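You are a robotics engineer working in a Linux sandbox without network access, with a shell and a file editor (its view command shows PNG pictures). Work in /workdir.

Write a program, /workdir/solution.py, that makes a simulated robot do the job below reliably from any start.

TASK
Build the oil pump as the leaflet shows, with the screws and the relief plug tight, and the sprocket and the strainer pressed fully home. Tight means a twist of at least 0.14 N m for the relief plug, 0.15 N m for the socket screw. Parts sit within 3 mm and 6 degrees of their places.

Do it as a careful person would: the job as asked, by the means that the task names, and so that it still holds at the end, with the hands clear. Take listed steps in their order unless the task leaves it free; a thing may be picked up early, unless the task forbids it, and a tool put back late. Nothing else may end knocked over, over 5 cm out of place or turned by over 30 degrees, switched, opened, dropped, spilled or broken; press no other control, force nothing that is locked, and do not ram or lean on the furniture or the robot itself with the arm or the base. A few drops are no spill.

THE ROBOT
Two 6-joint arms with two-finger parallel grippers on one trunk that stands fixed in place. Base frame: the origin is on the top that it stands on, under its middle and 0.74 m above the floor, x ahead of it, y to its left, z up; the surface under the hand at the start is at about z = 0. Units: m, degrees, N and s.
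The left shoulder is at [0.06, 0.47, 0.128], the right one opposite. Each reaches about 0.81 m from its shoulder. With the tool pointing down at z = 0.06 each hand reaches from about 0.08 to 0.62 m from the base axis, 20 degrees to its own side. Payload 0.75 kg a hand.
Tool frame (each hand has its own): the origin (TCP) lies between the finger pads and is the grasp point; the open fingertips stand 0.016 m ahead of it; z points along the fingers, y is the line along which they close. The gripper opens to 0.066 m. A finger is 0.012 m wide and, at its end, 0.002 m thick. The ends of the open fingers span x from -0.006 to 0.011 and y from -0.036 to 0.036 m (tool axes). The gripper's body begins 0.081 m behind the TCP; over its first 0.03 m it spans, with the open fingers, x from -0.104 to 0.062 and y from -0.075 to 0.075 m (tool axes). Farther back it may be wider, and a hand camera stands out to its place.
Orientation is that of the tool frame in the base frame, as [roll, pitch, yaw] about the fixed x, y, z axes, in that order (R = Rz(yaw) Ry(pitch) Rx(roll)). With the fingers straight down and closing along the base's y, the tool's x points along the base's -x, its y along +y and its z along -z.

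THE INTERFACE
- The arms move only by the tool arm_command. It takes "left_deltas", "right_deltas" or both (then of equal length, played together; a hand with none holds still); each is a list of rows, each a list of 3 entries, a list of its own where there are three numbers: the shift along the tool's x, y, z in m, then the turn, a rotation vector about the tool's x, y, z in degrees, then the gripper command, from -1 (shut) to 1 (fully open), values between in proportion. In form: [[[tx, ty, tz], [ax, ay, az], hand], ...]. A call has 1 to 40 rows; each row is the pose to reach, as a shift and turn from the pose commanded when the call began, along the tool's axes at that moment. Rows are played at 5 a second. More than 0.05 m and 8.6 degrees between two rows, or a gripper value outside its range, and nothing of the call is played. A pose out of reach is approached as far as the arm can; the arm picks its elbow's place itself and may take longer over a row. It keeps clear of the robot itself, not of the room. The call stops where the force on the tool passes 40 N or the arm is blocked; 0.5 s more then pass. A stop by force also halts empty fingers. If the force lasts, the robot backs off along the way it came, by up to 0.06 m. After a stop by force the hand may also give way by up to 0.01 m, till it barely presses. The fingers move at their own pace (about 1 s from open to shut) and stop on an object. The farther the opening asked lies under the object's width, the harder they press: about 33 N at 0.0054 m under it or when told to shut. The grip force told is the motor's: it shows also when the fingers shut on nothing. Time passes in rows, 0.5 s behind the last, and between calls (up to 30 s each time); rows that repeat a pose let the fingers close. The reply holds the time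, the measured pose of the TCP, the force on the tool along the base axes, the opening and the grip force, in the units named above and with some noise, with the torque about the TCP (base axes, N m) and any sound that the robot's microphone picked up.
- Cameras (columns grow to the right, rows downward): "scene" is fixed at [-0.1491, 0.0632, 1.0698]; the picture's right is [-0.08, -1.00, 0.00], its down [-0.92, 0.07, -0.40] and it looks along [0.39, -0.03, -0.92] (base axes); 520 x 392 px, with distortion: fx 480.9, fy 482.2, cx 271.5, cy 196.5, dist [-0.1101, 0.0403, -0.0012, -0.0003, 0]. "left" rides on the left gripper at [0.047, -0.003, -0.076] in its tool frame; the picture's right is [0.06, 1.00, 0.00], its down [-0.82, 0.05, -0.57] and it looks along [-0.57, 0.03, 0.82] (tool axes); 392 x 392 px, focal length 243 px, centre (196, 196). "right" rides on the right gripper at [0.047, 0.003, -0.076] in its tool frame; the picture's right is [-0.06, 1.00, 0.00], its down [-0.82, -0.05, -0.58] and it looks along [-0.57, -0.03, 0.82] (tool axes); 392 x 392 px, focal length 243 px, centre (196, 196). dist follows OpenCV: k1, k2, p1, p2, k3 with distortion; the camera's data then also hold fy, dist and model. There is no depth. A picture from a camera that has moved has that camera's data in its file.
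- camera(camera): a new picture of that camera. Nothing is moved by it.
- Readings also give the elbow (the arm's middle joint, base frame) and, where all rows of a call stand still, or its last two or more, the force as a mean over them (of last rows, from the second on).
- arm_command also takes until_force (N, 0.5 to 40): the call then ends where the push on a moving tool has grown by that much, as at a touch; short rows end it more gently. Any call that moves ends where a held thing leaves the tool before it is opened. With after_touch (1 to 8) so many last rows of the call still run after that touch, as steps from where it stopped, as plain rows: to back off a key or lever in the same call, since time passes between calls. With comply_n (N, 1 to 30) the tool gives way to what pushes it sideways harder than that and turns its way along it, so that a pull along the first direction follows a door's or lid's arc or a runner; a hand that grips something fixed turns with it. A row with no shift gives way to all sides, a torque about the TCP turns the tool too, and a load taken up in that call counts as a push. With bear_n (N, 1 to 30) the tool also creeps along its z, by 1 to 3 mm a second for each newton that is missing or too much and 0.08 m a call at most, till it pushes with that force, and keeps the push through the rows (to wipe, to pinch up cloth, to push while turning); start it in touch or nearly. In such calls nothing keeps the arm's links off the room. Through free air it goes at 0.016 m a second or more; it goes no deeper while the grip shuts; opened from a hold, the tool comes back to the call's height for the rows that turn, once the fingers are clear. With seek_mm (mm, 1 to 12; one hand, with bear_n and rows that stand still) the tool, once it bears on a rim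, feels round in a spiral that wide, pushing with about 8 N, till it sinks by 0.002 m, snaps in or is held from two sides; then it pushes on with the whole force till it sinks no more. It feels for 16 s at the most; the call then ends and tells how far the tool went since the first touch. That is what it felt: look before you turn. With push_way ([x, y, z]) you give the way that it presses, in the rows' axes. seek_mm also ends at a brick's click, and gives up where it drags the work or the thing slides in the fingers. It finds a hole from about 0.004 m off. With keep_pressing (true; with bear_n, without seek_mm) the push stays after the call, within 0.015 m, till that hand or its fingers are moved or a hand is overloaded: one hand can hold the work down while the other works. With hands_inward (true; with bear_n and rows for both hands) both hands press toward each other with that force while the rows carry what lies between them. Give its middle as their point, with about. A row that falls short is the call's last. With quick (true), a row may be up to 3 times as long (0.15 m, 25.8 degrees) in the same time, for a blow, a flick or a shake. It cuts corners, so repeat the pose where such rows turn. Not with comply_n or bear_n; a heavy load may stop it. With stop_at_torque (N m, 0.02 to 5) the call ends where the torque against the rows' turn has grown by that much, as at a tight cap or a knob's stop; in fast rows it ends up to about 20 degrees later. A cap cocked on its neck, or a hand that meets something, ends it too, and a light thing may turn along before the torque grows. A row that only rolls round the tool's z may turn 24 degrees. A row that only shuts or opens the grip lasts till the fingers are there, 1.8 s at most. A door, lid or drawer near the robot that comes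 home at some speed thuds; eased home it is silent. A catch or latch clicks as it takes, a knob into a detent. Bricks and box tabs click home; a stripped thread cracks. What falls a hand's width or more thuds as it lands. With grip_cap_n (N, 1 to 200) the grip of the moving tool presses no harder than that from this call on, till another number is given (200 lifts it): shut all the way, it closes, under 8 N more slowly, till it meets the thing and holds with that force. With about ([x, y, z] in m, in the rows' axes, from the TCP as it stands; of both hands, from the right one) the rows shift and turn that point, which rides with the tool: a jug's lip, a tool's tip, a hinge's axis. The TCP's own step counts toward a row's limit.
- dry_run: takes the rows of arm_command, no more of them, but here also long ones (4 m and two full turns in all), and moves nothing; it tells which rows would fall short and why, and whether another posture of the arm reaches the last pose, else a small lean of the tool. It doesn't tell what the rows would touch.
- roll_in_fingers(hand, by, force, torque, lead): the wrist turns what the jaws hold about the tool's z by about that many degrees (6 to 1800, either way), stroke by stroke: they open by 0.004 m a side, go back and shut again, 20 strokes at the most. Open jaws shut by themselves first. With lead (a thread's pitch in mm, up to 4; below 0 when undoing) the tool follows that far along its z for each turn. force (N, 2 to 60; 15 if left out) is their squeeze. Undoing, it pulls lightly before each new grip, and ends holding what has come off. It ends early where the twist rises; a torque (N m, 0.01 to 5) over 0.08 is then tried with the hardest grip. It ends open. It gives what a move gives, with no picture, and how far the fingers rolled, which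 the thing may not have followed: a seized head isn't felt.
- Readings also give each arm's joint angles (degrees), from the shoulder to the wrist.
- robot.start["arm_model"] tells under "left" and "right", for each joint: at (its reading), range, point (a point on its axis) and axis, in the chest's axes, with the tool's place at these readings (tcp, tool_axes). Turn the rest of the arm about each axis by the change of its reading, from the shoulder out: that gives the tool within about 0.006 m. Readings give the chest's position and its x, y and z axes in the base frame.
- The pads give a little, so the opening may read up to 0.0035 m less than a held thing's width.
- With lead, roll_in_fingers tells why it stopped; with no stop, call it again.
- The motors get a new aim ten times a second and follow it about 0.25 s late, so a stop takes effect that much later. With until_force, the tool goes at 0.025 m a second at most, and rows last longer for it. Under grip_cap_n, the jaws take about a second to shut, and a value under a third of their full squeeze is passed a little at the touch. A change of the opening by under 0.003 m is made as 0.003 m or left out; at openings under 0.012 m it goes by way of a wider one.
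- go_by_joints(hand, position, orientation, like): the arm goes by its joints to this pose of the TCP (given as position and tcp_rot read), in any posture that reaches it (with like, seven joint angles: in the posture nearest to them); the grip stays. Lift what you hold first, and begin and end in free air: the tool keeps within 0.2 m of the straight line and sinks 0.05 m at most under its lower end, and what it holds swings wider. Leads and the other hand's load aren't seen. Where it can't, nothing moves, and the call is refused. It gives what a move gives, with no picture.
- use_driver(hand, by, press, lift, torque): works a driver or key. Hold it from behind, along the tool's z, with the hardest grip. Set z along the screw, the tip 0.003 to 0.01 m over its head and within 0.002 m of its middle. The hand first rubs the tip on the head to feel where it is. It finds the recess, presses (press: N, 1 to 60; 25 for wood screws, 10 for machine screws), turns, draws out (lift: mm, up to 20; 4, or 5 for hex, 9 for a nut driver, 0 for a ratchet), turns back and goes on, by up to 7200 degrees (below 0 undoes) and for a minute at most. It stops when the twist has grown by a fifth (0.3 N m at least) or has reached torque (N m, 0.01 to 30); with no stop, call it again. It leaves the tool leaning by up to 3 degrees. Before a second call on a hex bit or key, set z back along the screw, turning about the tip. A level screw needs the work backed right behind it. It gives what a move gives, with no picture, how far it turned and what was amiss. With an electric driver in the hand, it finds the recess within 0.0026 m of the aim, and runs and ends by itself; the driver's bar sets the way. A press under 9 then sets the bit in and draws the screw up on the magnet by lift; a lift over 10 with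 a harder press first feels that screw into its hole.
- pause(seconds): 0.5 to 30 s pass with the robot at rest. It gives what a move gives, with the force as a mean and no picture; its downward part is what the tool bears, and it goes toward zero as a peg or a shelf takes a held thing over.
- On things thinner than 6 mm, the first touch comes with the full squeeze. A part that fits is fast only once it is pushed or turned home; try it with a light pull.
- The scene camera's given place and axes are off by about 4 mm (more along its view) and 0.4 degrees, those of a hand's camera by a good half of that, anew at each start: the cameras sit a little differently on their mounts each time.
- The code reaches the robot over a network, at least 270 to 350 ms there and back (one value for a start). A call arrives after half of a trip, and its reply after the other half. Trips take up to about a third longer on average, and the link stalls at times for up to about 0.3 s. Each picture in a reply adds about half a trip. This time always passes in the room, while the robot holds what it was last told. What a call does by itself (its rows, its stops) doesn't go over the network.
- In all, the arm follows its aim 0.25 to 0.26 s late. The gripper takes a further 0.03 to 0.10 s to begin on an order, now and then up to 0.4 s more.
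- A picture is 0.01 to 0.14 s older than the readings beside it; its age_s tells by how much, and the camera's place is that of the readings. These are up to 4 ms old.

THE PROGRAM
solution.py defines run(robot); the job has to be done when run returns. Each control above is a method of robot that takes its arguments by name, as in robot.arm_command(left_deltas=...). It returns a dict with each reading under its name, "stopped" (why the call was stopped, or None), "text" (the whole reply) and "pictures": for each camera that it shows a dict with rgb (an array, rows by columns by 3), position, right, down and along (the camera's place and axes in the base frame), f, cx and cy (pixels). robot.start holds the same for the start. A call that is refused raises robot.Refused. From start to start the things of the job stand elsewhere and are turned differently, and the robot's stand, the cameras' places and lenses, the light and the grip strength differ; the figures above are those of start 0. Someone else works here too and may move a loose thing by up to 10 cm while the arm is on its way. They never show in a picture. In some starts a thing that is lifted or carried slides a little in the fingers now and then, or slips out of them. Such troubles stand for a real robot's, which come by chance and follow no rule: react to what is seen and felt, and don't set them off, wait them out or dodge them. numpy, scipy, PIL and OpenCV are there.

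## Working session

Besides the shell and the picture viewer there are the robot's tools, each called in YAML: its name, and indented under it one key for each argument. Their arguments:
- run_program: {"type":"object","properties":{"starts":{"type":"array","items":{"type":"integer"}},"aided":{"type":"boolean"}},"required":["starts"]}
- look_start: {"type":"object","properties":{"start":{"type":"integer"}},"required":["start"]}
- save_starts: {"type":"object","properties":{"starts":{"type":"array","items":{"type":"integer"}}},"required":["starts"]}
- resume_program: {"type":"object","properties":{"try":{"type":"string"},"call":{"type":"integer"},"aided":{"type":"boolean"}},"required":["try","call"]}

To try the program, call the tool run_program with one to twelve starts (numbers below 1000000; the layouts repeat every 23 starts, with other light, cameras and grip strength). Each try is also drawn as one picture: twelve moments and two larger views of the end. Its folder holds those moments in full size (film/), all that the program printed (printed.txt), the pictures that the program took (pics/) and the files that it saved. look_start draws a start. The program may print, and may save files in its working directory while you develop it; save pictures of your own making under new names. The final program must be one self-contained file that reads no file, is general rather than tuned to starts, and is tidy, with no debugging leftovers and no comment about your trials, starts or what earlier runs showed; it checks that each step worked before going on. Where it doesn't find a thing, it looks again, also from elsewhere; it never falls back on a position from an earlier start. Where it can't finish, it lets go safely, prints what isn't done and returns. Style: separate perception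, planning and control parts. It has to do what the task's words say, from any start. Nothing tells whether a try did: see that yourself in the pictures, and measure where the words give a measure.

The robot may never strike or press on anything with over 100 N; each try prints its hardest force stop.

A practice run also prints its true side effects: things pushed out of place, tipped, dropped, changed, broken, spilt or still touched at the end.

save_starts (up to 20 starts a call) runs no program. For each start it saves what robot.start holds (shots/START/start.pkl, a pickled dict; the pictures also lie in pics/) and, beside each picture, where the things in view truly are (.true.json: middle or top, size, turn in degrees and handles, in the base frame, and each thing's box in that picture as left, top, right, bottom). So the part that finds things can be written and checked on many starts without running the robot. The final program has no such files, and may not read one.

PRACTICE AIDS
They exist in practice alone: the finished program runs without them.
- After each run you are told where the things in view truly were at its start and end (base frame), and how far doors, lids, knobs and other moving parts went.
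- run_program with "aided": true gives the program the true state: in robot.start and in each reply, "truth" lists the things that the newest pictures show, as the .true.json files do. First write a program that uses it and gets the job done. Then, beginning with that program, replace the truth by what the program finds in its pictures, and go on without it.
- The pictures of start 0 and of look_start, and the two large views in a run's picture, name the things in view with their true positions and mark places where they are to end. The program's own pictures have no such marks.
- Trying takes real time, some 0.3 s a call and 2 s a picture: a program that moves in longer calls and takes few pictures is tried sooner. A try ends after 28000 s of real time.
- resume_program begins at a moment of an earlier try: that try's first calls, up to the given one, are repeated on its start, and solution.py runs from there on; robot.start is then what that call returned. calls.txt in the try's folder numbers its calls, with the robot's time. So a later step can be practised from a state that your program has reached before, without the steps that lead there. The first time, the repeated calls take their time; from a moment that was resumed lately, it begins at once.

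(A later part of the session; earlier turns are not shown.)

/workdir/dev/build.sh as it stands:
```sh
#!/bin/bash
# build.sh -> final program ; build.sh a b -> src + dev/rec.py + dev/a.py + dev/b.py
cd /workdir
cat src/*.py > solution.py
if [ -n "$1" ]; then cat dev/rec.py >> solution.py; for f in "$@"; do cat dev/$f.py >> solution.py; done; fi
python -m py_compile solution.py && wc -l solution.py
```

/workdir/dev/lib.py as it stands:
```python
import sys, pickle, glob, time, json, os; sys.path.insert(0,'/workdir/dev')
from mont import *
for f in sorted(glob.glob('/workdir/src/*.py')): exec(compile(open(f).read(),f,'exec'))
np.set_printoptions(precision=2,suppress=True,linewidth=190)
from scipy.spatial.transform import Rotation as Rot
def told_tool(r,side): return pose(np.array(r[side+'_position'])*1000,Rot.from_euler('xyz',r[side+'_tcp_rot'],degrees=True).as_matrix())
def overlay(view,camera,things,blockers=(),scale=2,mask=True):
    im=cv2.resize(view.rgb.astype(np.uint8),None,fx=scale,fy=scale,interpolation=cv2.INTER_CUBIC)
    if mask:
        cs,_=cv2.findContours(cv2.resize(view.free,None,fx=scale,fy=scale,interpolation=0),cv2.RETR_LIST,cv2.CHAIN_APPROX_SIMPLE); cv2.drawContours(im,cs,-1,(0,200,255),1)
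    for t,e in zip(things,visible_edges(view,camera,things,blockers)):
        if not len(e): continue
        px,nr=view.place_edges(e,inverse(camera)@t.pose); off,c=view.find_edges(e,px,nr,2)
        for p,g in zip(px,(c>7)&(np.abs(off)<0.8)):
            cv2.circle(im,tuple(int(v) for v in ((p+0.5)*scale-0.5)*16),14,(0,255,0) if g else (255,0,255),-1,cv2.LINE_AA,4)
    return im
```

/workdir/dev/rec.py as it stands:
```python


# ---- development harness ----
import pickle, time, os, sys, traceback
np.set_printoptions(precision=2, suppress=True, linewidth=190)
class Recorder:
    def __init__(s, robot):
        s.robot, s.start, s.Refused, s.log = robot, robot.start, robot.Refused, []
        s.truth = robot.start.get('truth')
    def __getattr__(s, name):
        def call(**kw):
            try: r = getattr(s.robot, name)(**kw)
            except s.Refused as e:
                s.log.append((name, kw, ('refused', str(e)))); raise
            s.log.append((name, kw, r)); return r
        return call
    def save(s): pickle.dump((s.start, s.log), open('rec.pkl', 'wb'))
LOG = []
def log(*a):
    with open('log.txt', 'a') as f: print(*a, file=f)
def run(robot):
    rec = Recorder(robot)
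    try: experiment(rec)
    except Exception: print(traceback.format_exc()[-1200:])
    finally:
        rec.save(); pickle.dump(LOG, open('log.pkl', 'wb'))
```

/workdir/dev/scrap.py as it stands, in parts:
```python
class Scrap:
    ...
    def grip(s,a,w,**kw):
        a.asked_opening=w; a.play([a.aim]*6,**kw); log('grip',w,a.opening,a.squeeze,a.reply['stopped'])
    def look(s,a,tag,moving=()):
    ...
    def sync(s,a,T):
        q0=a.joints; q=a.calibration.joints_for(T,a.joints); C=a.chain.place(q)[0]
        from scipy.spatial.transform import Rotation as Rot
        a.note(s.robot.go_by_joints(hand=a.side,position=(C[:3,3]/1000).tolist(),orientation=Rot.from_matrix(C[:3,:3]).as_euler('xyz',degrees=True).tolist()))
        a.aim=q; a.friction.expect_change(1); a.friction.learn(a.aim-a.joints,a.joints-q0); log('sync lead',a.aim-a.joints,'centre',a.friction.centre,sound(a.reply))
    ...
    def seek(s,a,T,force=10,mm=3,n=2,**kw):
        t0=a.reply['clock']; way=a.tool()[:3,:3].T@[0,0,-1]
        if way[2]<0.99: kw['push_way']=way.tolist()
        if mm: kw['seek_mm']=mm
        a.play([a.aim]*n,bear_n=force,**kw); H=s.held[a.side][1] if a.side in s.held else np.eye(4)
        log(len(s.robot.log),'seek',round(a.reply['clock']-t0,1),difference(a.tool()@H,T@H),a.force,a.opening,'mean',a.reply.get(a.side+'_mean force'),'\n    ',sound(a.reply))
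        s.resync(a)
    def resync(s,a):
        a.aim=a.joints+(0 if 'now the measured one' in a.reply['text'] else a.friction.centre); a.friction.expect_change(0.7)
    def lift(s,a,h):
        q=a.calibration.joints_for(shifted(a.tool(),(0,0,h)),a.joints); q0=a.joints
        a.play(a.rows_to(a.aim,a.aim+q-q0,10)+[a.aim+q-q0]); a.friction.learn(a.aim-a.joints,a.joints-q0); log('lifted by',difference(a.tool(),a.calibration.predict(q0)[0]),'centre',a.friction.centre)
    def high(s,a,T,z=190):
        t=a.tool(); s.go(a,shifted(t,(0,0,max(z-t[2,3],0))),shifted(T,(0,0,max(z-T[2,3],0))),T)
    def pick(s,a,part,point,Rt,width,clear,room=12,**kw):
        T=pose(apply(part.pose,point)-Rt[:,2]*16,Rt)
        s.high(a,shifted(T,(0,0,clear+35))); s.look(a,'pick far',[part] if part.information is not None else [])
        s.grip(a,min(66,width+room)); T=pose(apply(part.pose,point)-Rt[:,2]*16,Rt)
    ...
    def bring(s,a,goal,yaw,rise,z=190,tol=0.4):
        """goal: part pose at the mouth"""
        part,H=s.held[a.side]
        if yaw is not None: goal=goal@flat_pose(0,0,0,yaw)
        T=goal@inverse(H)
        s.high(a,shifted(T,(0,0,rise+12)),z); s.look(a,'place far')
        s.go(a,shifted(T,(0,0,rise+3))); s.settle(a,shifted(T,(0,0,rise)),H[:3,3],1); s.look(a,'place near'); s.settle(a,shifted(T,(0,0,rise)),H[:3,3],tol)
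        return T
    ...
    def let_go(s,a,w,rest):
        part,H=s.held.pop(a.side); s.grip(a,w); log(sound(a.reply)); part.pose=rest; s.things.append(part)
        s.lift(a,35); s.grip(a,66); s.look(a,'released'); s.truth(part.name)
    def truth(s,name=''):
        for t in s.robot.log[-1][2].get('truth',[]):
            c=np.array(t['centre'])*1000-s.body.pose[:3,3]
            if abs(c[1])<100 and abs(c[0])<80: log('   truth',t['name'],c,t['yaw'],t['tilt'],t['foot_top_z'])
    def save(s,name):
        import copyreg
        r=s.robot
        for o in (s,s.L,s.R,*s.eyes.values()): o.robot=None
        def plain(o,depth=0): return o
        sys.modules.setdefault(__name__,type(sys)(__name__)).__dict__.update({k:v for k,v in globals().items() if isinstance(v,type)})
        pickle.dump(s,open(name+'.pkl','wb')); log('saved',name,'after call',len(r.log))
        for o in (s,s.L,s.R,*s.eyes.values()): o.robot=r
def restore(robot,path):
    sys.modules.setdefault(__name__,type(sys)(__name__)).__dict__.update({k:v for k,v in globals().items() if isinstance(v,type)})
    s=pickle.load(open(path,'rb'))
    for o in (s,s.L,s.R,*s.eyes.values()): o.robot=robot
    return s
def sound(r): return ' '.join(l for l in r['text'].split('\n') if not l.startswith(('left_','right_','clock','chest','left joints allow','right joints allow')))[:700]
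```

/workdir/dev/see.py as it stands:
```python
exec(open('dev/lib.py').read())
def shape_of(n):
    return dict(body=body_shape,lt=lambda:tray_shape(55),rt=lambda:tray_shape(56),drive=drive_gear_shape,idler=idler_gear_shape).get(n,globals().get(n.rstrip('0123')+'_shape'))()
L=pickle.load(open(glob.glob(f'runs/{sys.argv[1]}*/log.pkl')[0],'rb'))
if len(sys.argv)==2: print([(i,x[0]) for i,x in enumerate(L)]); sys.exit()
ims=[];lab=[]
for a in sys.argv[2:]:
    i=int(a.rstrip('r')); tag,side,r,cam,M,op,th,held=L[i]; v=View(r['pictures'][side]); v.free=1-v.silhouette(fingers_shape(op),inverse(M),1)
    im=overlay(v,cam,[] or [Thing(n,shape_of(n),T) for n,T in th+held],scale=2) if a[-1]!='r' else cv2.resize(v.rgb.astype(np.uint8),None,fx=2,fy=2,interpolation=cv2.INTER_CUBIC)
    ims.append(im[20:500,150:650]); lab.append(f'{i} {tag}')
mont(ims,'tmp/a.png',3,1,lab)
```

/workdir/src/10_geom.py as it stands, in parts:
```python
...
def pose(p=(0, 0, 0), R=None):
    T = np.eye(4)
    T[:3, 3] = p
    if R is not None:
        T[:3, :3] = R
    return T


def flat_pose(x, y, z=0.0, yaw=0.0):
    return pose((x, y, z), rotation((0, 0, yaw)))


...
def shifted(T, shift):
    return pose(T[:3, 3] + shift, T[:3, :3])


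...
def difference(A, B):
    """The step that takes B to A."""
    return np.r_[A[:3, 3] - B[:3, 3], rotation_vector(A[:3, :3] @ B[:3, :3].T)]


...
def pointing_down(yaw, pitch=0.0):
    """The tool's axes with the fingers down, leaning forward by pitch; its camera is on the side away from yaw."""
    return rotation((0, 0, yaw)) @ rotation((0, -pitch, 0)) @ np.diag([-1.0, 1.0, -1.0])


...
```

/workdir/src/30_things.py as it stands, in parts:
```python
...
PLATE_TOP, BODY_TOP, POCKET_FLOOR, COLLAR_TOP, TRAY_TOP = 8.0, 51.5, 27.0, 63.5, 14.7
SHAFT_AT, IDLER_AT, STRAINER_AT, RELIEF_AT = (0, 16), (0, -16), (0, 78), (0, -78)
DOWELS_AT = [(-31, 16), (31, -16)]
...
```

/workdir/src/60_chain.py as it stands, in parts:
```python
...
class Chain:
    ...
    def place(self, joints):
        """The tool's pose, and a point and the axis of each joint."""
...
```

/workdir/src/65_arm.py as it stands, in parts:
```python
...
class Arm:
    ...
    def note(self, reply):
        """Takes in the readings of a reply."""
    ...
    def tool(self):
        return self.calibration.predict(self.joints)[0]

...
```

View /workdir/tmp/a.png

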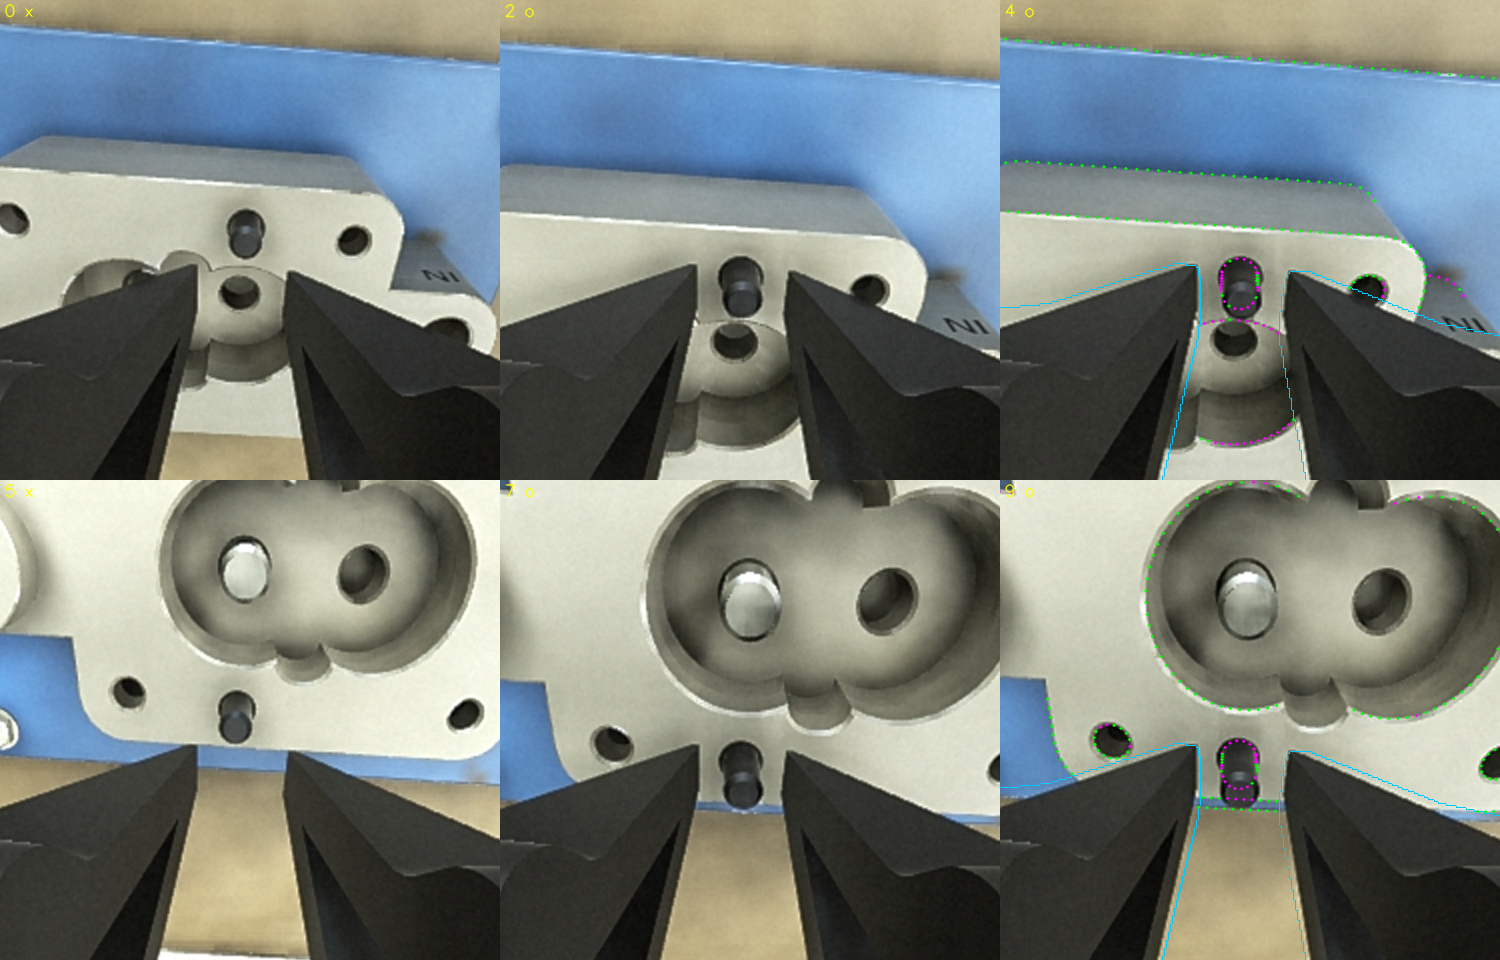

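```bash
cd /workdir && python -c "
from PIL import Image
im=Image.open('tmp/lf1.png'); im.resize((1100,645),Image.LANCZOS).save('tmp/a.png')"
```

```text
(no output)
```

View /workdir/tmp/a.png

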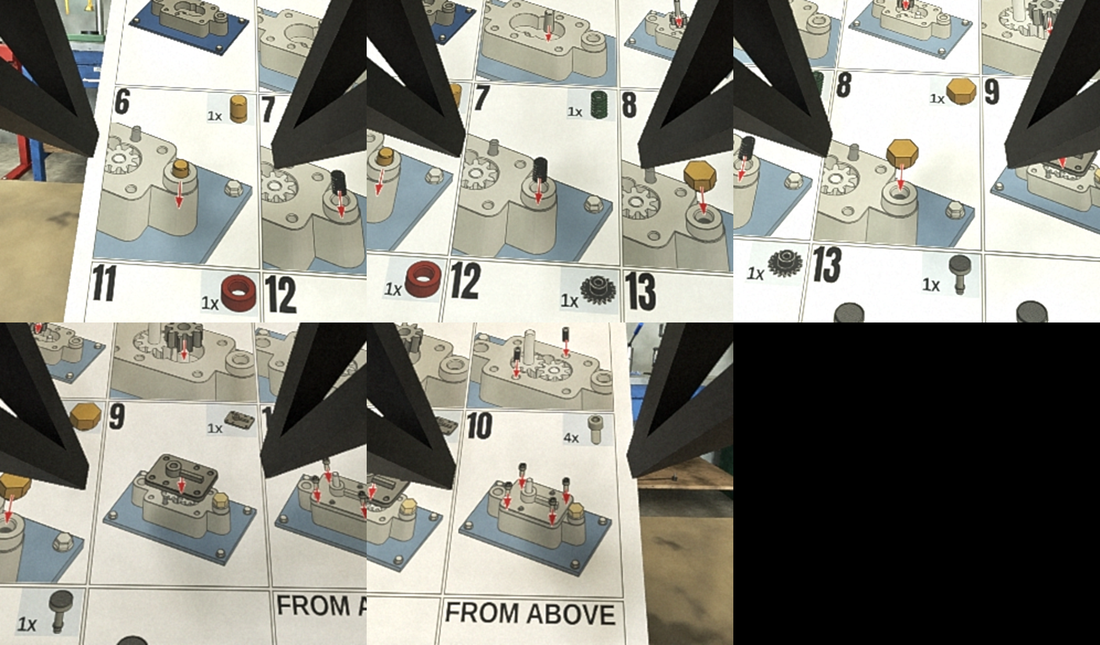

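```bash
cd /workdir && python -c "
from PIL import Image
im=Image.open('tmp/lf1.png'); k=1893/1100
out=Image.new('RGB',(1350,450))
for i,(x,y) in enumerate(((135,155),(492,170),(540,515))):
    r=45 if i<2 else 55
    out.paste(im.crop([int(v*k) for v in (x-r,y-r,x+r,y+r)]).resize((450,450),Image.LANCZOS),(450*i,0))
out.save('tmp/a.png')"
```

```text
(no output)
```

View /workdir/tmp/a.png

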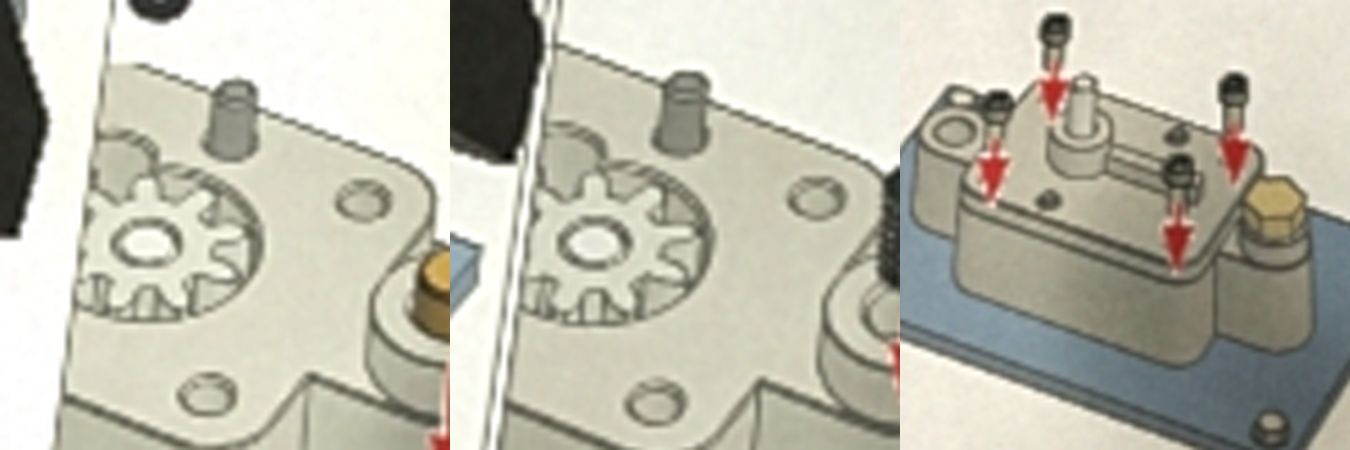

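```bash
cd /workdir
cat > dev/exp14.py <<'E'
def experiment(robot):
    s=restore(robot,'/workdir/runs/014_start10/a.pkl'); L=s.L; R=s.R; B=s.body.pose
    for k,off in ((0,(0,0)),(1,(0,0))):
        s.pick(L,s.P[f'dowel{k}'],(0,0,18),pointing_down(0),8,8)
        T=s.bring(L,B@flat_pose(*np.add(DOWELS_AT[k],off),BODY_TOP,-90),0,2,tol=0.3)
        s.seek(L,T,2); s.look(L,'in'); s.truth()
        s.grip(L,15); s.look(L,'open'); s.truth(); s.grip(L,0)
        for F in (6,12,20):
            s.seek(L,T,F,0,5); s.look(L,'in'); s.truth()
        s.seek(L,T,1,0,5)
        s.let_go(L,15,B@flat_pose(*DOWELS_AT[k],BODY_TOP-10))
        s.sync(L,shifted(L.tool(),(0,0,60)))
    s.high(L,pose((200,300,230),pointing_down(0)))
    s.save('b')
E
dev/build.sh scrap exp14
```

```text
1055 solution.py
```

resume_program:
  try: "runs/014_start10"
  call: 28
  aided: true

```text
start 10: the program ran to its end; ended at 246 s after 110 calls; force stops 0; side effects: none; picture: runs/017_start10/film.png
truly, at the start (base frame, m): idler pin middle [0.3, 0.295, 0.023], turned -90.0 degrees; drive gear middle [0.3, 0.349, 0.05], turned -90.0 degrees; idler gear middle [0.25, 0.49, 0.012], turned -119.0 degrees; relief piston middle [0.275, -0.104, 0.015], turned -90.0 degrees; relief spring middle [0.275, -0.14, 0.015], turned -90.0 degrees; pump cover middle [0.359, 0.479, 0.014], turned -105.0 degrees; shaft seal middle [0.049, -0.214, 0.005], turned -100.0 degrees; relief plug middle [0.225, -0.178, 0.019], turned -90.0 degrees; chain sprocket middle [0.368, -0.254, 0.009], turned -99.0 degrees; oil strainer middle [0.21, 0.35, 0.044], turned -90.0 degrees; socket screw middle [0.207, -0.14, 0.018], turned -90.0 degrees; socket screw middle [0.207, -0.104, 0.018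], turned -90.0 degrees; socket screw middle [0.241, -0.14, 0.018], turned -90.0 degrees; socket screw middle [0.241, -0.104, 0.018], turned -90.0 degrees; hex key middle [0.307, -0.178, 0.07], turned -90.0 degrees; leaflet middle [0.526, 0.022, 0.133], turned -91.0 degrees
truly, at the end (base frame, m): idler pin middle [0.3, 0.295, 0.023], turned -90.0 degrees; drive gear middle [0.3, 0.349, 0.05], turned -90.0 degrees; idler gear middle [0.25, 0.49, 0.012], turned -119.0 degrees; relief piston middle [0.275, -0.104, 0.015], turned -90.0 degrees; relief spring middle [0.275, -0.14, 0.015], turned -90.0 degrees; pump cover middle [0.359, 0.479, 0.014], turned -105.0 degrees; shaft seal middle [0.049, -0.214, 0.005], turned -100.0 degrees; dowel middle [0.286, 0.078, 0.053], turned -90.0 degrees; relief plug middle [0.225, -0.178, 0.019], turned -90.0 degrees; chain sprocket middle [0.368, -0.254, 0.009], turned -99.0 degrees; oil strainer middle [0.212, 0.355, 0.045], turned -90.0 degrees; socket screw middle [0.207, -0.14, 0.018], turned -90.0 degrees; socket screw middle [0.207, -0.104, 0.018], turned -90.0 degrees; socket screw middle [0.241, -0.14, 0.018], turned -90.0 degrees; socket screw middle [0.241, -0.104, 0.018], turned -90.0 degrees; hex key middle [0.307, -0.178, 0.07], turned -90.0 degrees
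```

```bash
cd /workdir && cut -c1-300 runs/017_start10/log.txt | grep -v -e 'idler pin' -e look -e '^lift ' -e '^ *$' | tail -60
```

```text
grip 20 19.7 0.0 None
settle 4 [-0.77  0.49 -0.48] [0.19 0.28 0.06]
settle 6 [-0.59  0.7  -0.33] [0.3  0.13 0.24]
grip 0 6.3 33.1 None
in hand [-0.86 -0.33 33.61]
settle 6 [ 0.51  0.87 -2.03] [ 0.24 -0.52  0.07]
settle 6 [ 0.49  0.14 -1.25] [-0.06 -0.83  0.07]
40 seek 18.0 [ 0.36 -0.24 -5.42 -0.45 -0.83 -0.67] [-6.7  7.4  6.8] 6.5 mean [0.44, -1.16, 4.87] 
     the left tool went since the first touch: [-0.0003, 0.0004, -0.0052]
   truth dowel [-31.  16.  58.] -91.0 2 [0.046, 0.07]
grip 15 14.5 0.1 None
   truth dowel [-31.  16.  58.] -91.0 1 [0.046, 0.07]
grip 0 6.5 33.0 None
45 seek 1.8 [ 0.42 -0.29 -5.61 -0.3  -0.79 -0.03] [-2.3  5.3 12.7] 6.5 mean [-2.13, 4.83, 8.0] 
   truth dowel [-31.  16.  58.] -91.0 2 [0.046, 0.07]
47 seek 2.3 [ 0.64 -0.27 -6.32 -0.3  -0.88 -0.05] [-1.2  4.1 15.2] 6.5 mean [-1.8, 4.35, 13.96] 
   truth dowel [-31.  16.  57.] -91.0 2 [0.045, 0.07]
49 seek 2.3 [  0.86  -0.21 -11.1   -0.49  -0.97  -0.06] [-3.5  8.3 22.7] 6.5 mean [-2.28, 5.97, 18.71] 
   truth dowel [-31.  16.  53.] -91.0 2 [0.041, 0.065]
51 seek 2.3 [  0.79  -0.14 -11.13  -0.28  -0.88  -0.06] [-0.5  2.7  0.2] 6.5 mean [-1.19, 3.62, 4.16] 
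grip 15 14.5 0.0 None
lifted by [-0.41  0.37 25.83  1.07  0.48  0.06] centre [ 0.12 -1.31  0.02 -0.07 -0.45  0.12]
grip 66 65.9 0.0 None
   truth dowel [-31.  16.  53.] -91.0 1 [0.041, 0.065]
sync lead [ 0.04 -1.46 -0.95  0.02  0.41 -0.19] centre [ 0.12 -0.99 -0.58 -0.07  0.11  0.12] 
grip 20 19.5 0.0 None
settle 2 [-0.49 -0.11  0.24] [ 0.52 -0.01  0.12]
settle 5 [-0.04  0.25  0.47] [0.78 0.33 0.03]
grip 0 6.3 33.1 None
in hand [ 0.08 -0.04 34.86]
settle 6 [-0.46 -0.09 -1.58] [ 0.33  0.16 -0.04]
settle 6 [ 0.17 -0.02 -1.02] [ 0.51 -0.12  0.04]
93 seek 16.6 [ 0.   -0.31 -5.53  0.47 -0.03  0.31] [-2.1  3.1 -1.2] 6.3 mean [-0.3, 1.22, 4.74] 
     the left tool went since the first touch: [-0.0005, 0.0009, -0.0053] stopped in row 2 (left hand): it sank and bears again, or is held from two sides; the commanded pose is now the measured one
   truth dowel [ 31. -17.  58.] -90.0 2 [0.046, 0.071]
grip 15 15.299999999999999 0.1 None
   truth dowel [ 31. -17.  58.] -90.0 2 [0.046, 0.071]
grip 0 6.3 32.7 None
98 seek 1.9 [ 0.33 -0.06 -7.37  0.24 -0.26  0.3 ] [ 2.2 -0.2 12.9] 6.3 mean [-0.17, 0.8, 8.16] 
   truth dowel [ 31. -17.  56.] -90.0 1 [0.044, 0.069]
100 seek 2.2 [ 0.41 -0.14 -7.54  0.08 -0.31  0.3 ] [ 0.2  0.3 13.9] 6.3 mean [0.37, 0.07, 13.48] 
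   truth dowel [ 31. -17.  56.] -90.0 1 [0.044, 0.068]
102 seek 2.3 [  0.66  -0.03 -10.86  -0.34  -0.58   0.3 ] [-3.5  5.3 20.8] 6.3 mean [-2.09, 4.35, 17.87] 
   truth dowel [ 31. -17.  53.] -90.0 1 [0.041, 0.065]
104 seek 2.3 [  0.33   0.11 -10.87  -0.1   -0.37   0.3 ] [-2.4  4.7 -0.3] 6.3 mean [-2.92, 5.63, 4.68] 
grip 15 15.299999999999999 0.0 None
lifted by [-1.24  0.73 22.32  1.65  0.97  0.15] centre [ 0.08 -1.89  0.15 -0.04 -0.6  -0.  ]
grip 66 65.9 0.0 None
   truth dowel [ 31. -17.  53.] -90.0 1 [0.041, 0.065]
sync lead [ 0.01 -1.69 -1.05 -0.    0.5  -0.11] centre [ 0.08 -1.24 -0.68 -0.04  0.23 -0.  ] 
saved b after call 110
```

```bash
cd /workdir
head -3 runs/017_start10/calls.txt; tail -3 runs/017_start10/calls.txt
cat > dev/exp15.py <<'E'
def experiment(robot):
    s=restore(robot,'/workdir/runs/017_start10/b.pkl'); L=s.L; R=s.R; B=s.body.pose
    for n,w,h in (('piston',14,17),('spring',12,16)):
        s.pick(R,s.P[n],(0,0,h),pointing_down(0,0 if n=='piston' else 15),w,8,grip_cap_n=10 if n=='spring' else 200)
        T=s.bring(R,B@flat_pose(*RELIEF_AT,COLLAR_TOP,-90),60,2)
        s.seek(R,T,4); s.look(R,'in'); s.truth()
        s.seek(R,T,4,0,5); s.look(R,'in'); s.truth()
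        s.let_go(R,w+8,B@flat_pose(*RELIEF_AT,COLLAR_TOP-50))
        s.sync(R,shifted(R.tool(),(0,0,60))); s.look(R,'above'); s.truth()
    s.save('c')
E
dev/build.sh scrap exp15
```

```text
1 2.0 s arm_command
2 4.6 s arm_command
3 6.2 s arm_command
136 241.4 s camera
137 242.8 s go_by_joints
138 245.8 s arm_command
1051 solution.py
```

resume_program:
  try: "runs/017_start10"
  call: 138
  aided: true

```text
start 10: the program ran to its end; ended at 362 s after 67 calls; force stops 0; side effects: none; picture: runs/018_start10/film.png
truly, at the start (base frame, m): idler pin middle [0.3, 0.295, 0.023], turned -90.0 degrees; drive gear middle [0.3, 0.349, 0.05], turned -90.0 degrees; idler gear middle [0.25, 0.49, 0.012], turned -119.0 degrees; relief piston middle [0.275, -0.104, 0.015], turned -90.0 degrees; relief spring middle [0.275, -0.14, 0.015], turned -90.0 degrees; pump cover middle [0.359, 0.479, 0.014], turned -105.0 degrees; shaft seal middle [0.049, -0.214, 0.005], turned -100.0 degrees; relief plug middle [0.225, -0.178, 0.019], turned -90.0 degrees; chain sprocket middle [0.368, -0.254, 0.009], turned -99.0 degrees; oil strainer middle [0.21, 0.35, 0.044], turned -90.0 degrees; socket screw middle [0.207, -0.14, 0.018], turned -90.0 degrees; socket screw middle [0.207, -0.104, 0.018], turned -90.0 degrees; socket screw middle [0.241, -0.14, 0.018], turned -90.0 degrees; socket screw middle [0.241, -0.104, 0.018], turned -90.0 degrees; hex key middle [0.307, -0.178, 0.07], turned -90.0 degrees; leaflet middle [0.526, 0.022, 0.133], turned -91.0 degrees
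truly, at the end (base frame, m): idler pin middle [0.3, 0.295, 0.023], turned -90.0 degrees; drive gear middle [0.3, 0.349, 0.05], turned -90.0 degrees; idler gear middle [0.25, 0.49, 0.012], turned -119.0 degrees; relief spring middle [0.255, 0.017, 0.047], turned -27.0 degrees; pump cover middle [0.359, 0.479, 0.014], turned -105.0 degrees; shaft seal middle [0.049, -0.214, 0.005], turned -100.0 degrees; dowel middle [0.286, 0.078, 0.053], turned -90.0 degrees; dowel middle [0.224, 0.111, 0.053], turned -91.0 degrees; relief plug middle [0.225, -0.178, 0.019], turned -90.0 degrees; chain sprocket middle [0.368, -0.254, 0.009], turned -99.0 degrees; oil strainer middle [0.212, 0.355, 0.045], turned -90.0 degrees; socket screw middle [0.207, -0.14, 0.018], turned -90.0 degrees; socket screw middle [0.207, -0.104, 0.018], turned -90.0 degrees; socket screw middle [0.241, -0.14, 0.018], turned -90.0 degrees; socket screw middle [0.241, -0.104, 0.018], turned -90.0 degrees; hex key middle [0.308, -0.18, 0.07], turned -91.0 degrees
```

```bash
cd /workdir && cut -c1-300 runs/018_start10/log.txt | grep -v -e 'truth dowel' -e '^lift ' -e '^ *$' | tail -60; python dev/see.py 018
```

```text
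grip 26 25.8 0.1 None
settle 6 [-3.27 -0.24 -1.52] [-0.07  0.44 -0.13]
11 look pick near (0.84, 165, array([-0.03,  0.09, -0.12, -0.04, -0.04, -0.02]))
settle 2 [-0.17 -0.19 -0.56] [-0.05  0.02 -0.03]
grip 0 12.4 33.5 None
16 look gripped (0.85, 111, array([-0.13,  0.05,  0.23,  0.  , -0.03, -0.01]))
in hand [-0.67  0.31 32.28]
21 look lifted (0.77, 193, array([ 0.12,  0.19, -0.15,  0.  , -0.02,  0.01]))
23 look place far (0.94, 343, array([-0.43, -0.44, -0.2 ,  0.15,  0.01,  0.09]))
settle 0 [ 0.03 -0.79 -0.33] [-0.28 -0.03  0.16]
25 look place near (0.92, 309, array([ 0.05,  0.19,  0.25,  0.09, -0.06, -0.01]))
settle 0 [-0.26 -0.01 -0.63] [-0.17 -0.09  0.19]
26 seek 19.3 [  0.37  -0.28 -15.32  -0.68  -0.73  -1.28] [4.5 3.1 9.7] 12.4 mean [0.86, -1.49, 6.36] 
     the right tool went since the first touch: [-0.0001, 0.0004, 0.0001]
27 look in (0.88, 254, array([ 0.04,  0.09,  0.14,  0.01, -0.01,  0.  ]))
   truth relief piston [  0. -78.  59.] -30.0 2 [0.048, 0.071]
28 seek 2.2 [  0.3   -0.29 -15.21  -0.65  -0.74  -1.17] [4.3 2.5 5.9] 12.4 mean [4.03, 2.24, 6.3] 
29 look in (0.87, 254, array([-0.01, -0.06,  0.07, -0.  ,  0.  , -0.01]))
   truth relief piston [  0. -78.  59.] -30.0 2 [0.048, 0.071]
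grip 22 21.6 0.1 None
lifted by [-14.51   3.75  22.81  -0.91   1.02   1.18] centre [-1.22 -0.91 -1.27 -0.68  0.66  0.24]
grip 66 65.9 0.1 None
33 look released (0.86, 848, array([ 0.18,  0.23, -0.27, -0.14,  0.09, -0.07]))
   truth relief piston [  0. -78.  25.] -17.0 0 [0.014, 0.036]
sync lead [ 0.11 -0.27 -1.07 -0.02  0.45 -0.01] centre [-0.04 -0.84 -0.85 -0.28  0.33  0.24] 
35 look above (0.91, 1047, array([ 0.26,  0.1 ,  0.08, -0.05, -0.01, -0.04]))
   truth relief piston [  0. -78.  25.] -17.0 0 [0.014, 0.036]
37 look pick far (0.82, 196, array([-0.33, -0.25,  0.01,  0.28,  0.06,  0.14]))
grip 24 24.1 0.2 None
settle 1 [-0.36  0.22  0.45] [-0.04  0.51 -0.41]
41 look pick near (0.71, 137, array([-0.33,  0.27,  0.04,  0.05,  0.02,  0.07]))
settle 1 [-0.04  0.06  0.31] [ 0.02  0.17 -0.  ]
grip 0 11.5 8.6 None
45 look gripped (0.67, 97, array([ 0.06, -0.39, -0.02,  0.02,  0.01,  0.03]))
in hand [ 4.04  0.54 32.26]
50 look lifted (0.77, 146, array([ 0.43,  0.  ,  0.21,  0.  , -0.05,  0.  ]))
52 look place far (0.85, 265, array([-0.19, -0.29,  0.02, -0.24, -0.04,  0.05]))
settle 1 [-0.52 -0.18 -0.41] [-0.05 -0.   -0.06]
55 look place near (0.85, 237, array([-0.05, -0.04, -0.08, -0.02,  0.01, -0.01]))
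settle 2 [ 0.09 -0.37 -0.32] [-0.27 -0.53 -0.13]
58 seek 3.6 [  0.31   1.53 -13.27   0.21  -0.69  -0.04] [1.2 3.9 3.5] 11.5 mean [-0.13, -1.04, 4.76] 
     the right tool went since the first touch: [-0.0001, -0.0001, -0.0112] stopped in row 2 (right hand): it sank and bears again, or is held from two sides; the commanded pose is now the measured one
59 look in (0.84, 212, array([-0.01, -0.23,  0.05, -0.01, -0.  , -0.03]))
   truth relief piston [  0. -78.  25.] -17.0 0 [0.014, 0.036]
   truth relief spring [  0. -77.  62.] -31.0 5 [0.051, 0.073]
60 seek 2.3 [  0.35   1.43 -13.31   0.27  -0.81  -0.03] [0.1 1.5 7. ] 11.5 mean [0.65, 1.51, 6.98] 
61 look in (0.83, 208, array([-0.07, -0.17, -0.08, -0.02, -0.  , -0.01]))
   truth relief piston [  0. -78.  25.] -17.0 0 [0.014, 0.036]
   truth relief spring [  0. -77.  62.] -31.0 5 [0.051, 0.073]
grip 20 19.3 0.1 None
lifted by [-2.82 -0.64 21.18 -0.86  0.54  0.1 ] centre [ 0.1  -1.32 -1.18 -0.31  0.79  0.36]
grip 66 65.9 0.0 None
65 look released (0.78, 660, array([ 0.1 , -0.15,  0.08,  0.09, -0.02, -0.05]))
   truth relief piston [  0. -78.  25.] -17.0 0 [0.014, 0.036]
   truth relief spring [  0. -78.  47.] -27.0 0 [0.036, 0.057]
sync lead [ 0.1  -1.8  -0.99  0.08  0.36 -0.3 ] centre [ 0.1  -1.26 -0.69 -0.13  0.19 -0.1 ] 
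67 look above (0.86, 796, array([-0.21,  0.1 , -0.19, -0.02,  0.06,  0.03]))
   truth relief piston [  0. -78.  25.] -17.0 0 [0.014, 0.036]
   truth relief spring [  0. -78.  47.] -27.0 0 [0.036, 0.057]
saved c after call 67
[(0, 'pick far'), (1, 'pick near'), (2, 'gripped'), (3, 'lifted'), (4, 'place far'), (5, 'place near'), (6, 'in'), (7, 'in'), (8, 'released'), (9, 'above'), (10, 'pick far'), (11, 'pick near'), (12, 'gripped'), (13, 'lifted'), (14, 'place far'), (15, 'place near'), (16, 'in'), (17, 'in'), (18, 'released'), (19, 'above')]
```

```bash
cd /workdir
tail -1 runs/018_start10/calls.txt
python - <<'E'
s=open('dev/scrap.py').read()
a=s.index("    def resync(");b=s.index("    def lift(")
s=s[:a]+'''    def resync(s,a):
        from scipy.spatial.transform import Rotation as Rot
        q0=a.joints; t0=a.tool(); c0=a.reply['clock']; q=a.joints+a.friction.centre; C=a.chain.place(q)[0]
        a.note(s.robot.go_by_joints(hand=a.side,position=(C[:3,3]/1000).tolist(),orientation=Rot.from_matrix(C[:3,:3]).as_euler('xyz',degrees=True).tolist()))
        a.aim=q; log('  resync',round(a.reply['clock']-c0,1),difference(a.tool(),t0),a.force,sound(a.reply))
    def roll(s,a,**kw):
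        t0=a.tool(); c0=a.reply['clock']
        a.note(s.robot.roll_in_fingers(hand=a.side,**kw)); a.asked_opening=a.opening
        log(len(s.robot.log),'roll',kw,round(a.reply['clock']-c0,1),difference(a.tool(),t0),a.opening,a.torque,sound(a.reply)); s.resync(a)
'''+s[b:]
open('dev/scrap.py','w').write(s)
E
cat > dev/exp16.py <<'E'
def experiment(robot):
    s=restore(robot,'/workdir/runs/018_start10/c.pkl'); L=s.L; R=s.R; B=s.body.pose
    s.pick(R,s.P['plug'],(0,0,12),pointing_down(30,0),24,12,grip_cap_n=200)
    T=s.bring(R,B@flat_pose(*RELIEF_AT,COLLAR_TOP,-90),30,2)
    s.seek(R,T,4,0,5); s.look(R,'in'); s.truth()
    s.save('d')
    s.roll(R,by=360,force=15,lead=1.5); s.look(R,'in'); s.truth()
    s.roll(R,by=720,force=15,lead=1.5); s.look(R,'in'); s.truth()
    s.roll(R,by=1800,force=15,lead=1.5,torque=0.25); s.look(R,'in'); s.truth()
    s.save('e')
E
dev/build.sh scrap exp16
```

```text
205 361.6 s camera
1058 solution.py
```

resume_program:
  try: "runs/018_start10"
  call: 205
  aided: true

```text
start 10: the program ran to its end; ended at 547 s after 38 calls; force stops 0; side effects: none; picture: runs/019_start10/film.png
truly, at the start (base frame, m): idler pin middle [0.3, 0.295, 0.023], turned -90.0 degrees; drive gear middle [0.3, 0.349, 0.05], turned -90.0 degrees; idler gear middle [0.25, 0.49, 0.012], turned -119.0 degrees; relief piston middle [0.275, -0.104, 0.015], turned -90.0 degrees; relief spring middle [0.275, -0.14, 0.015], turned -90.0 degrees; pump cover middle [0.359, 0.479, 0.014], turned -105.0 degrees; shaft seal middle [0.049, -0.214, 0.005], turned -100.0 degrees; relief plug middle [0.225, -0.178, 0.019], turned -90.0 degrees; chain sprocket middle [0.368, -0.254, 0.009], turned -99.0 degrees; oil strainer middle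 [0.21, 0.35, 0.044], turned -90.0 degrees; socket screw middle [0.207, -0.14, 0.018], turned -90.0 degrees; socket screw middle [0.207, -0.104, 0.018], turned -90.0 degrees; socket screw middle [0.241, -0.14, 0.018], turned -90.0 degrees; socket screw middle [0.241, -0.104, 0.018], turned -90.0 degrees; hex key middle [0.307, -0.178, 0.07], turned -90.0 degrees; leaflet middle [0.526, 0.022, 0.133], turned -91.0 degrees
truly, at the end (base frame, m): idler pin middle [0.3, 0.295, 0.023], turned -90.0 degrees; drive gear middle [0.3, 0.349, 0.05], turned -90.0 degrees; idler gear middle [0.25, 0.49, 0.012], turned -119.0 degrees; pump cover middle [0.359, 0.479, 0.014], turned -105.0 degrees; shaft seal middle [0.049, -0.214, 0.005], turned -100.0 degrees; dowel middle [0.286, 0.078, 0.053], turned -90.0 degrees; dowel middle [0.224, 0.111, 0.053], turned -91.0 degrees; relief plug middle [0.255, 0.017, 0.072], turned -24.0 degrees; chain sprocket middle [0.368, -0.254, 0.009], turned -99.0 degrees; oil strainer middle [0.212, 0.355, 0.045], turned -90.0 degrees; socket screw middle [0.207, -0.14, 0.018], turned -90.0 degrees; socket screw middle [0.207, -0.104, 0.018], turned -90.0 degrees; socket screw middle [0.241, -0.14, 0.018], turned -90.0 degrees; socket screw middle [0.241, -0.104, 0.018], turned -90.0 degrees; hex key middle [0.308, -0.18, 0.07], turned -91.0 degrees; leaflet middle [0.526, 0.022, 0.133], turned -91.0 degrees
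```

```bash
cd /workdir && cut -c1-500 runs/019_start10/log.txt | grep -v -e 'truth dowel' -e '^lift ' -e '^ *$' | tail -60; python dev/see.py 019
```

```text
2 look pick far (0.79, 334, array([ 0.02, -1.05,  0.07,  0.05, -0.1 , -0.03]))
grip 36 35.9 0.0 None
settle 1 [-0.38  0.36  0.7 ] [-0.31 -0.02  0.1 ]
6 look pick near (0.67, 152, array([ 0.25,  0.1 , -0.14,  0.06, -0.03,  0.05]))
settle 5 [ 0.17 -0.43 -0.42] [-0.35  0.05  0.61]
grip 0 22.9 32.7 None
14 look gripped (0.76, 90, array([-0.1 , -0.09, -0.12, -0.02,  0.04,  0.02]))
in hand [ 0.16  0.   27.58]
19 look lifted (0.87, 218, array([-0.05, -0.19, -0.08, -0.04,  0.02, -0.01]))
21 look place far (0.87, 365, array([ 0.17,  0.35,  0.13,  0.07, -0.02, -0.02]))
settle 1 [ 0.2  -0.11 -0.22] [-0.21  0.08  0.31]
24 look place near (0.87, 360, array([-0.28,  0.03, -0.09, -0.04,  0.04,  0.05]))
settle 2 [-0.    0.26  0.01] [-0.15  0.1   0.  ]
27 seek 1.8 [ 0.77  2.61  0.17  0.69 -0.22 -0.  ] [2.6 4.4 9.5] 22.9 mean [1.72, 3.84, 5.85] 
  resync 1.1 [ 0.21 -0.08  0.03 -0.01 -0.11  0.01] [ 0.1  0.8 -0.3] 
29 look in (0.83, 341, array([ 0.02,  0.05,  0.03, -0.03,  0.02, -0.  ]))
   truth relief piston [  0. -78.  25.] -17.0 0 [0.014, 0.036]
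   truth relief spring [  0. -78.  47.] -27.0 0 [0.036, 0.057]
   truth relief plug [  1. -75.  74.] -60.0 1 [0.064, 0.084]
saved d after call 29
30 roll {'by': 360, 'force': 15, 'lead': 1.5} 78.1 [   1.96    2.49  -13.75    0.09    0.81 -167.06] 65.9 [-0.12  0.07 -0.01] fingers rolled: 322.0 strokes: 6
  resync 1.1 [ 0.1  -0.1  -0.1  -0.01  0.   -0.  ] [-1.9 -3.2 -0.8] 
32 look in (0.81, 441, array([ 0.83,  1.44,  0.43,  0.25, -0.06, -0.03]))
   truth relief piston [  0. -78.  25.] -17.0 0 [0.014, 0.036]
   truth relief spring [  0. -78.  47.] -27.0 0 [0.036, 0.057]
   truth relief plug [  0. -78.  72.] -24.0 0 [0.062, 0.082]
33 roll {'by': 720, 'force': 15, 'lead': 1.5} 58.9 [-2.54  1.5  -8.61  0.19 -0.47 60.77] 36.5 [ 0.09 -0.17 -0.06] fingers rolled: 6.0 strokes: 1 stopped: the grip shut on nothing
  resync 1.1 [-0.09 -0.1   0.   -0.02  0.01  0.  ] [-2.7 -3.4 -0.1] 
35 look in (0.63, 190, array([-0.25,  0.29,  0.31,  0.23, -0.03,  0.13]))
   truth relief piston [  0. -78.  25.] -17.0 0 [0.014, 0.036]
   truth relief spring [  0. -78.  47.] -27.0 0 [0.036, 0.057]
   truth relief plug [  0. -78.  72.] -24.0 0 [0.062, 0.082]
36 roll {'by': 1800, 'force': 15, 'lead': 1.5, 'torque': 0.25} 2.7 [-2.01 -0.84  0.24  0.   -0.4   0.09] 30.900000000000002 [ 0.09  0.   -0.02] fingers rolled: 0.0 strokes: 0 stopped: the jaws are shut, and hold nothing
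  resync 1.1 [-0.47 -0.5   0.   -0.12  0.03 -0.29] [-1.4 -4.6  0.5] 
38 look in (0.65, 184, array([-0.2 , -0.07, -0.07,  0.05,  0.  ,  0.05]))
   truth relief piston [  0. -78.  25.] -17.0 0 [0.014, 0.036]
   truth relief spring [  0. -78.  47.] -27.0 0 [0.036, 0.057]
   truth relief plug [  0. -78.  72.] -24.0 0 [0.062, 0.082]
saved e after call 38
[(0, 'pick far'), (1, 'pick near'), (2, 'gripped'), (3, 'lifted'), (4, 'place far'), (5, 'place near'), (6, 'in'), (7, 'in'), (8, 'in'), (9, 'in')]
```

```bash
cd /workdir && python dev/see.py 019 1 3r 6r 7r 8r 9r; python - <<'E'
import pickle
st,rec=pickle.load(open('runs/019_start10/rec.pkl','rb'))
for i in (28,29,32): 
    r=rec[i][2]; print(rec[i][0],[l for l in r['text'].split('\n') if not l.startswith(('left','chest'))])
E
```

```text
camera ['taken']
roll_in_fingers ['clock: 481.9', 'right_position: [0.2542, 0.021, 0.0772]', 'right_tcp_rot: [-176.3, -0.7, 70.8]', 'right_ft_force: [1.6, 3.1, 0.4]', 'right_mean force: [1.72, 4.59, 2.07]', 'right_torque: [-0.12, 0.07, -0.01]', 'right_opening: 0.0659', 'right_finger_force: 0.0', 'right_joint angles: [67.0, 37.8, 0.0, 62.2, 3.8, 79.5, 175.4]', 'right_elbow: [0.15, -0.257, 0.3291]', 'fingers rolled: 322.0', 'strokes: 6']
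roll_in_fingers ['clock: 541.9', 'right_position: [0.2525, 0.0215, 0.0684]', 'right_tcp_rot: [-178.9, -3.2, 131.5]', 'right_ft_force: [0.1, -0.7, 2.6]', 'right_mean force: [-0.18, -0.08, 2.68]', 'right_torque: [0.09, -0.17, -0.06]', 'right_opening: 0.0365', 'right_finger_force: 13.3', 'right_joint angles: [67.3, 38.1, 0.0, 63.4, 3.5, 78.1, 115.0]', 'right_elbow: [0.1489, -0.2559, 0.3269]', 'fingers rolled: 6.0', 'strokes: 1', 'stopped: the grip shut on nothing']
```

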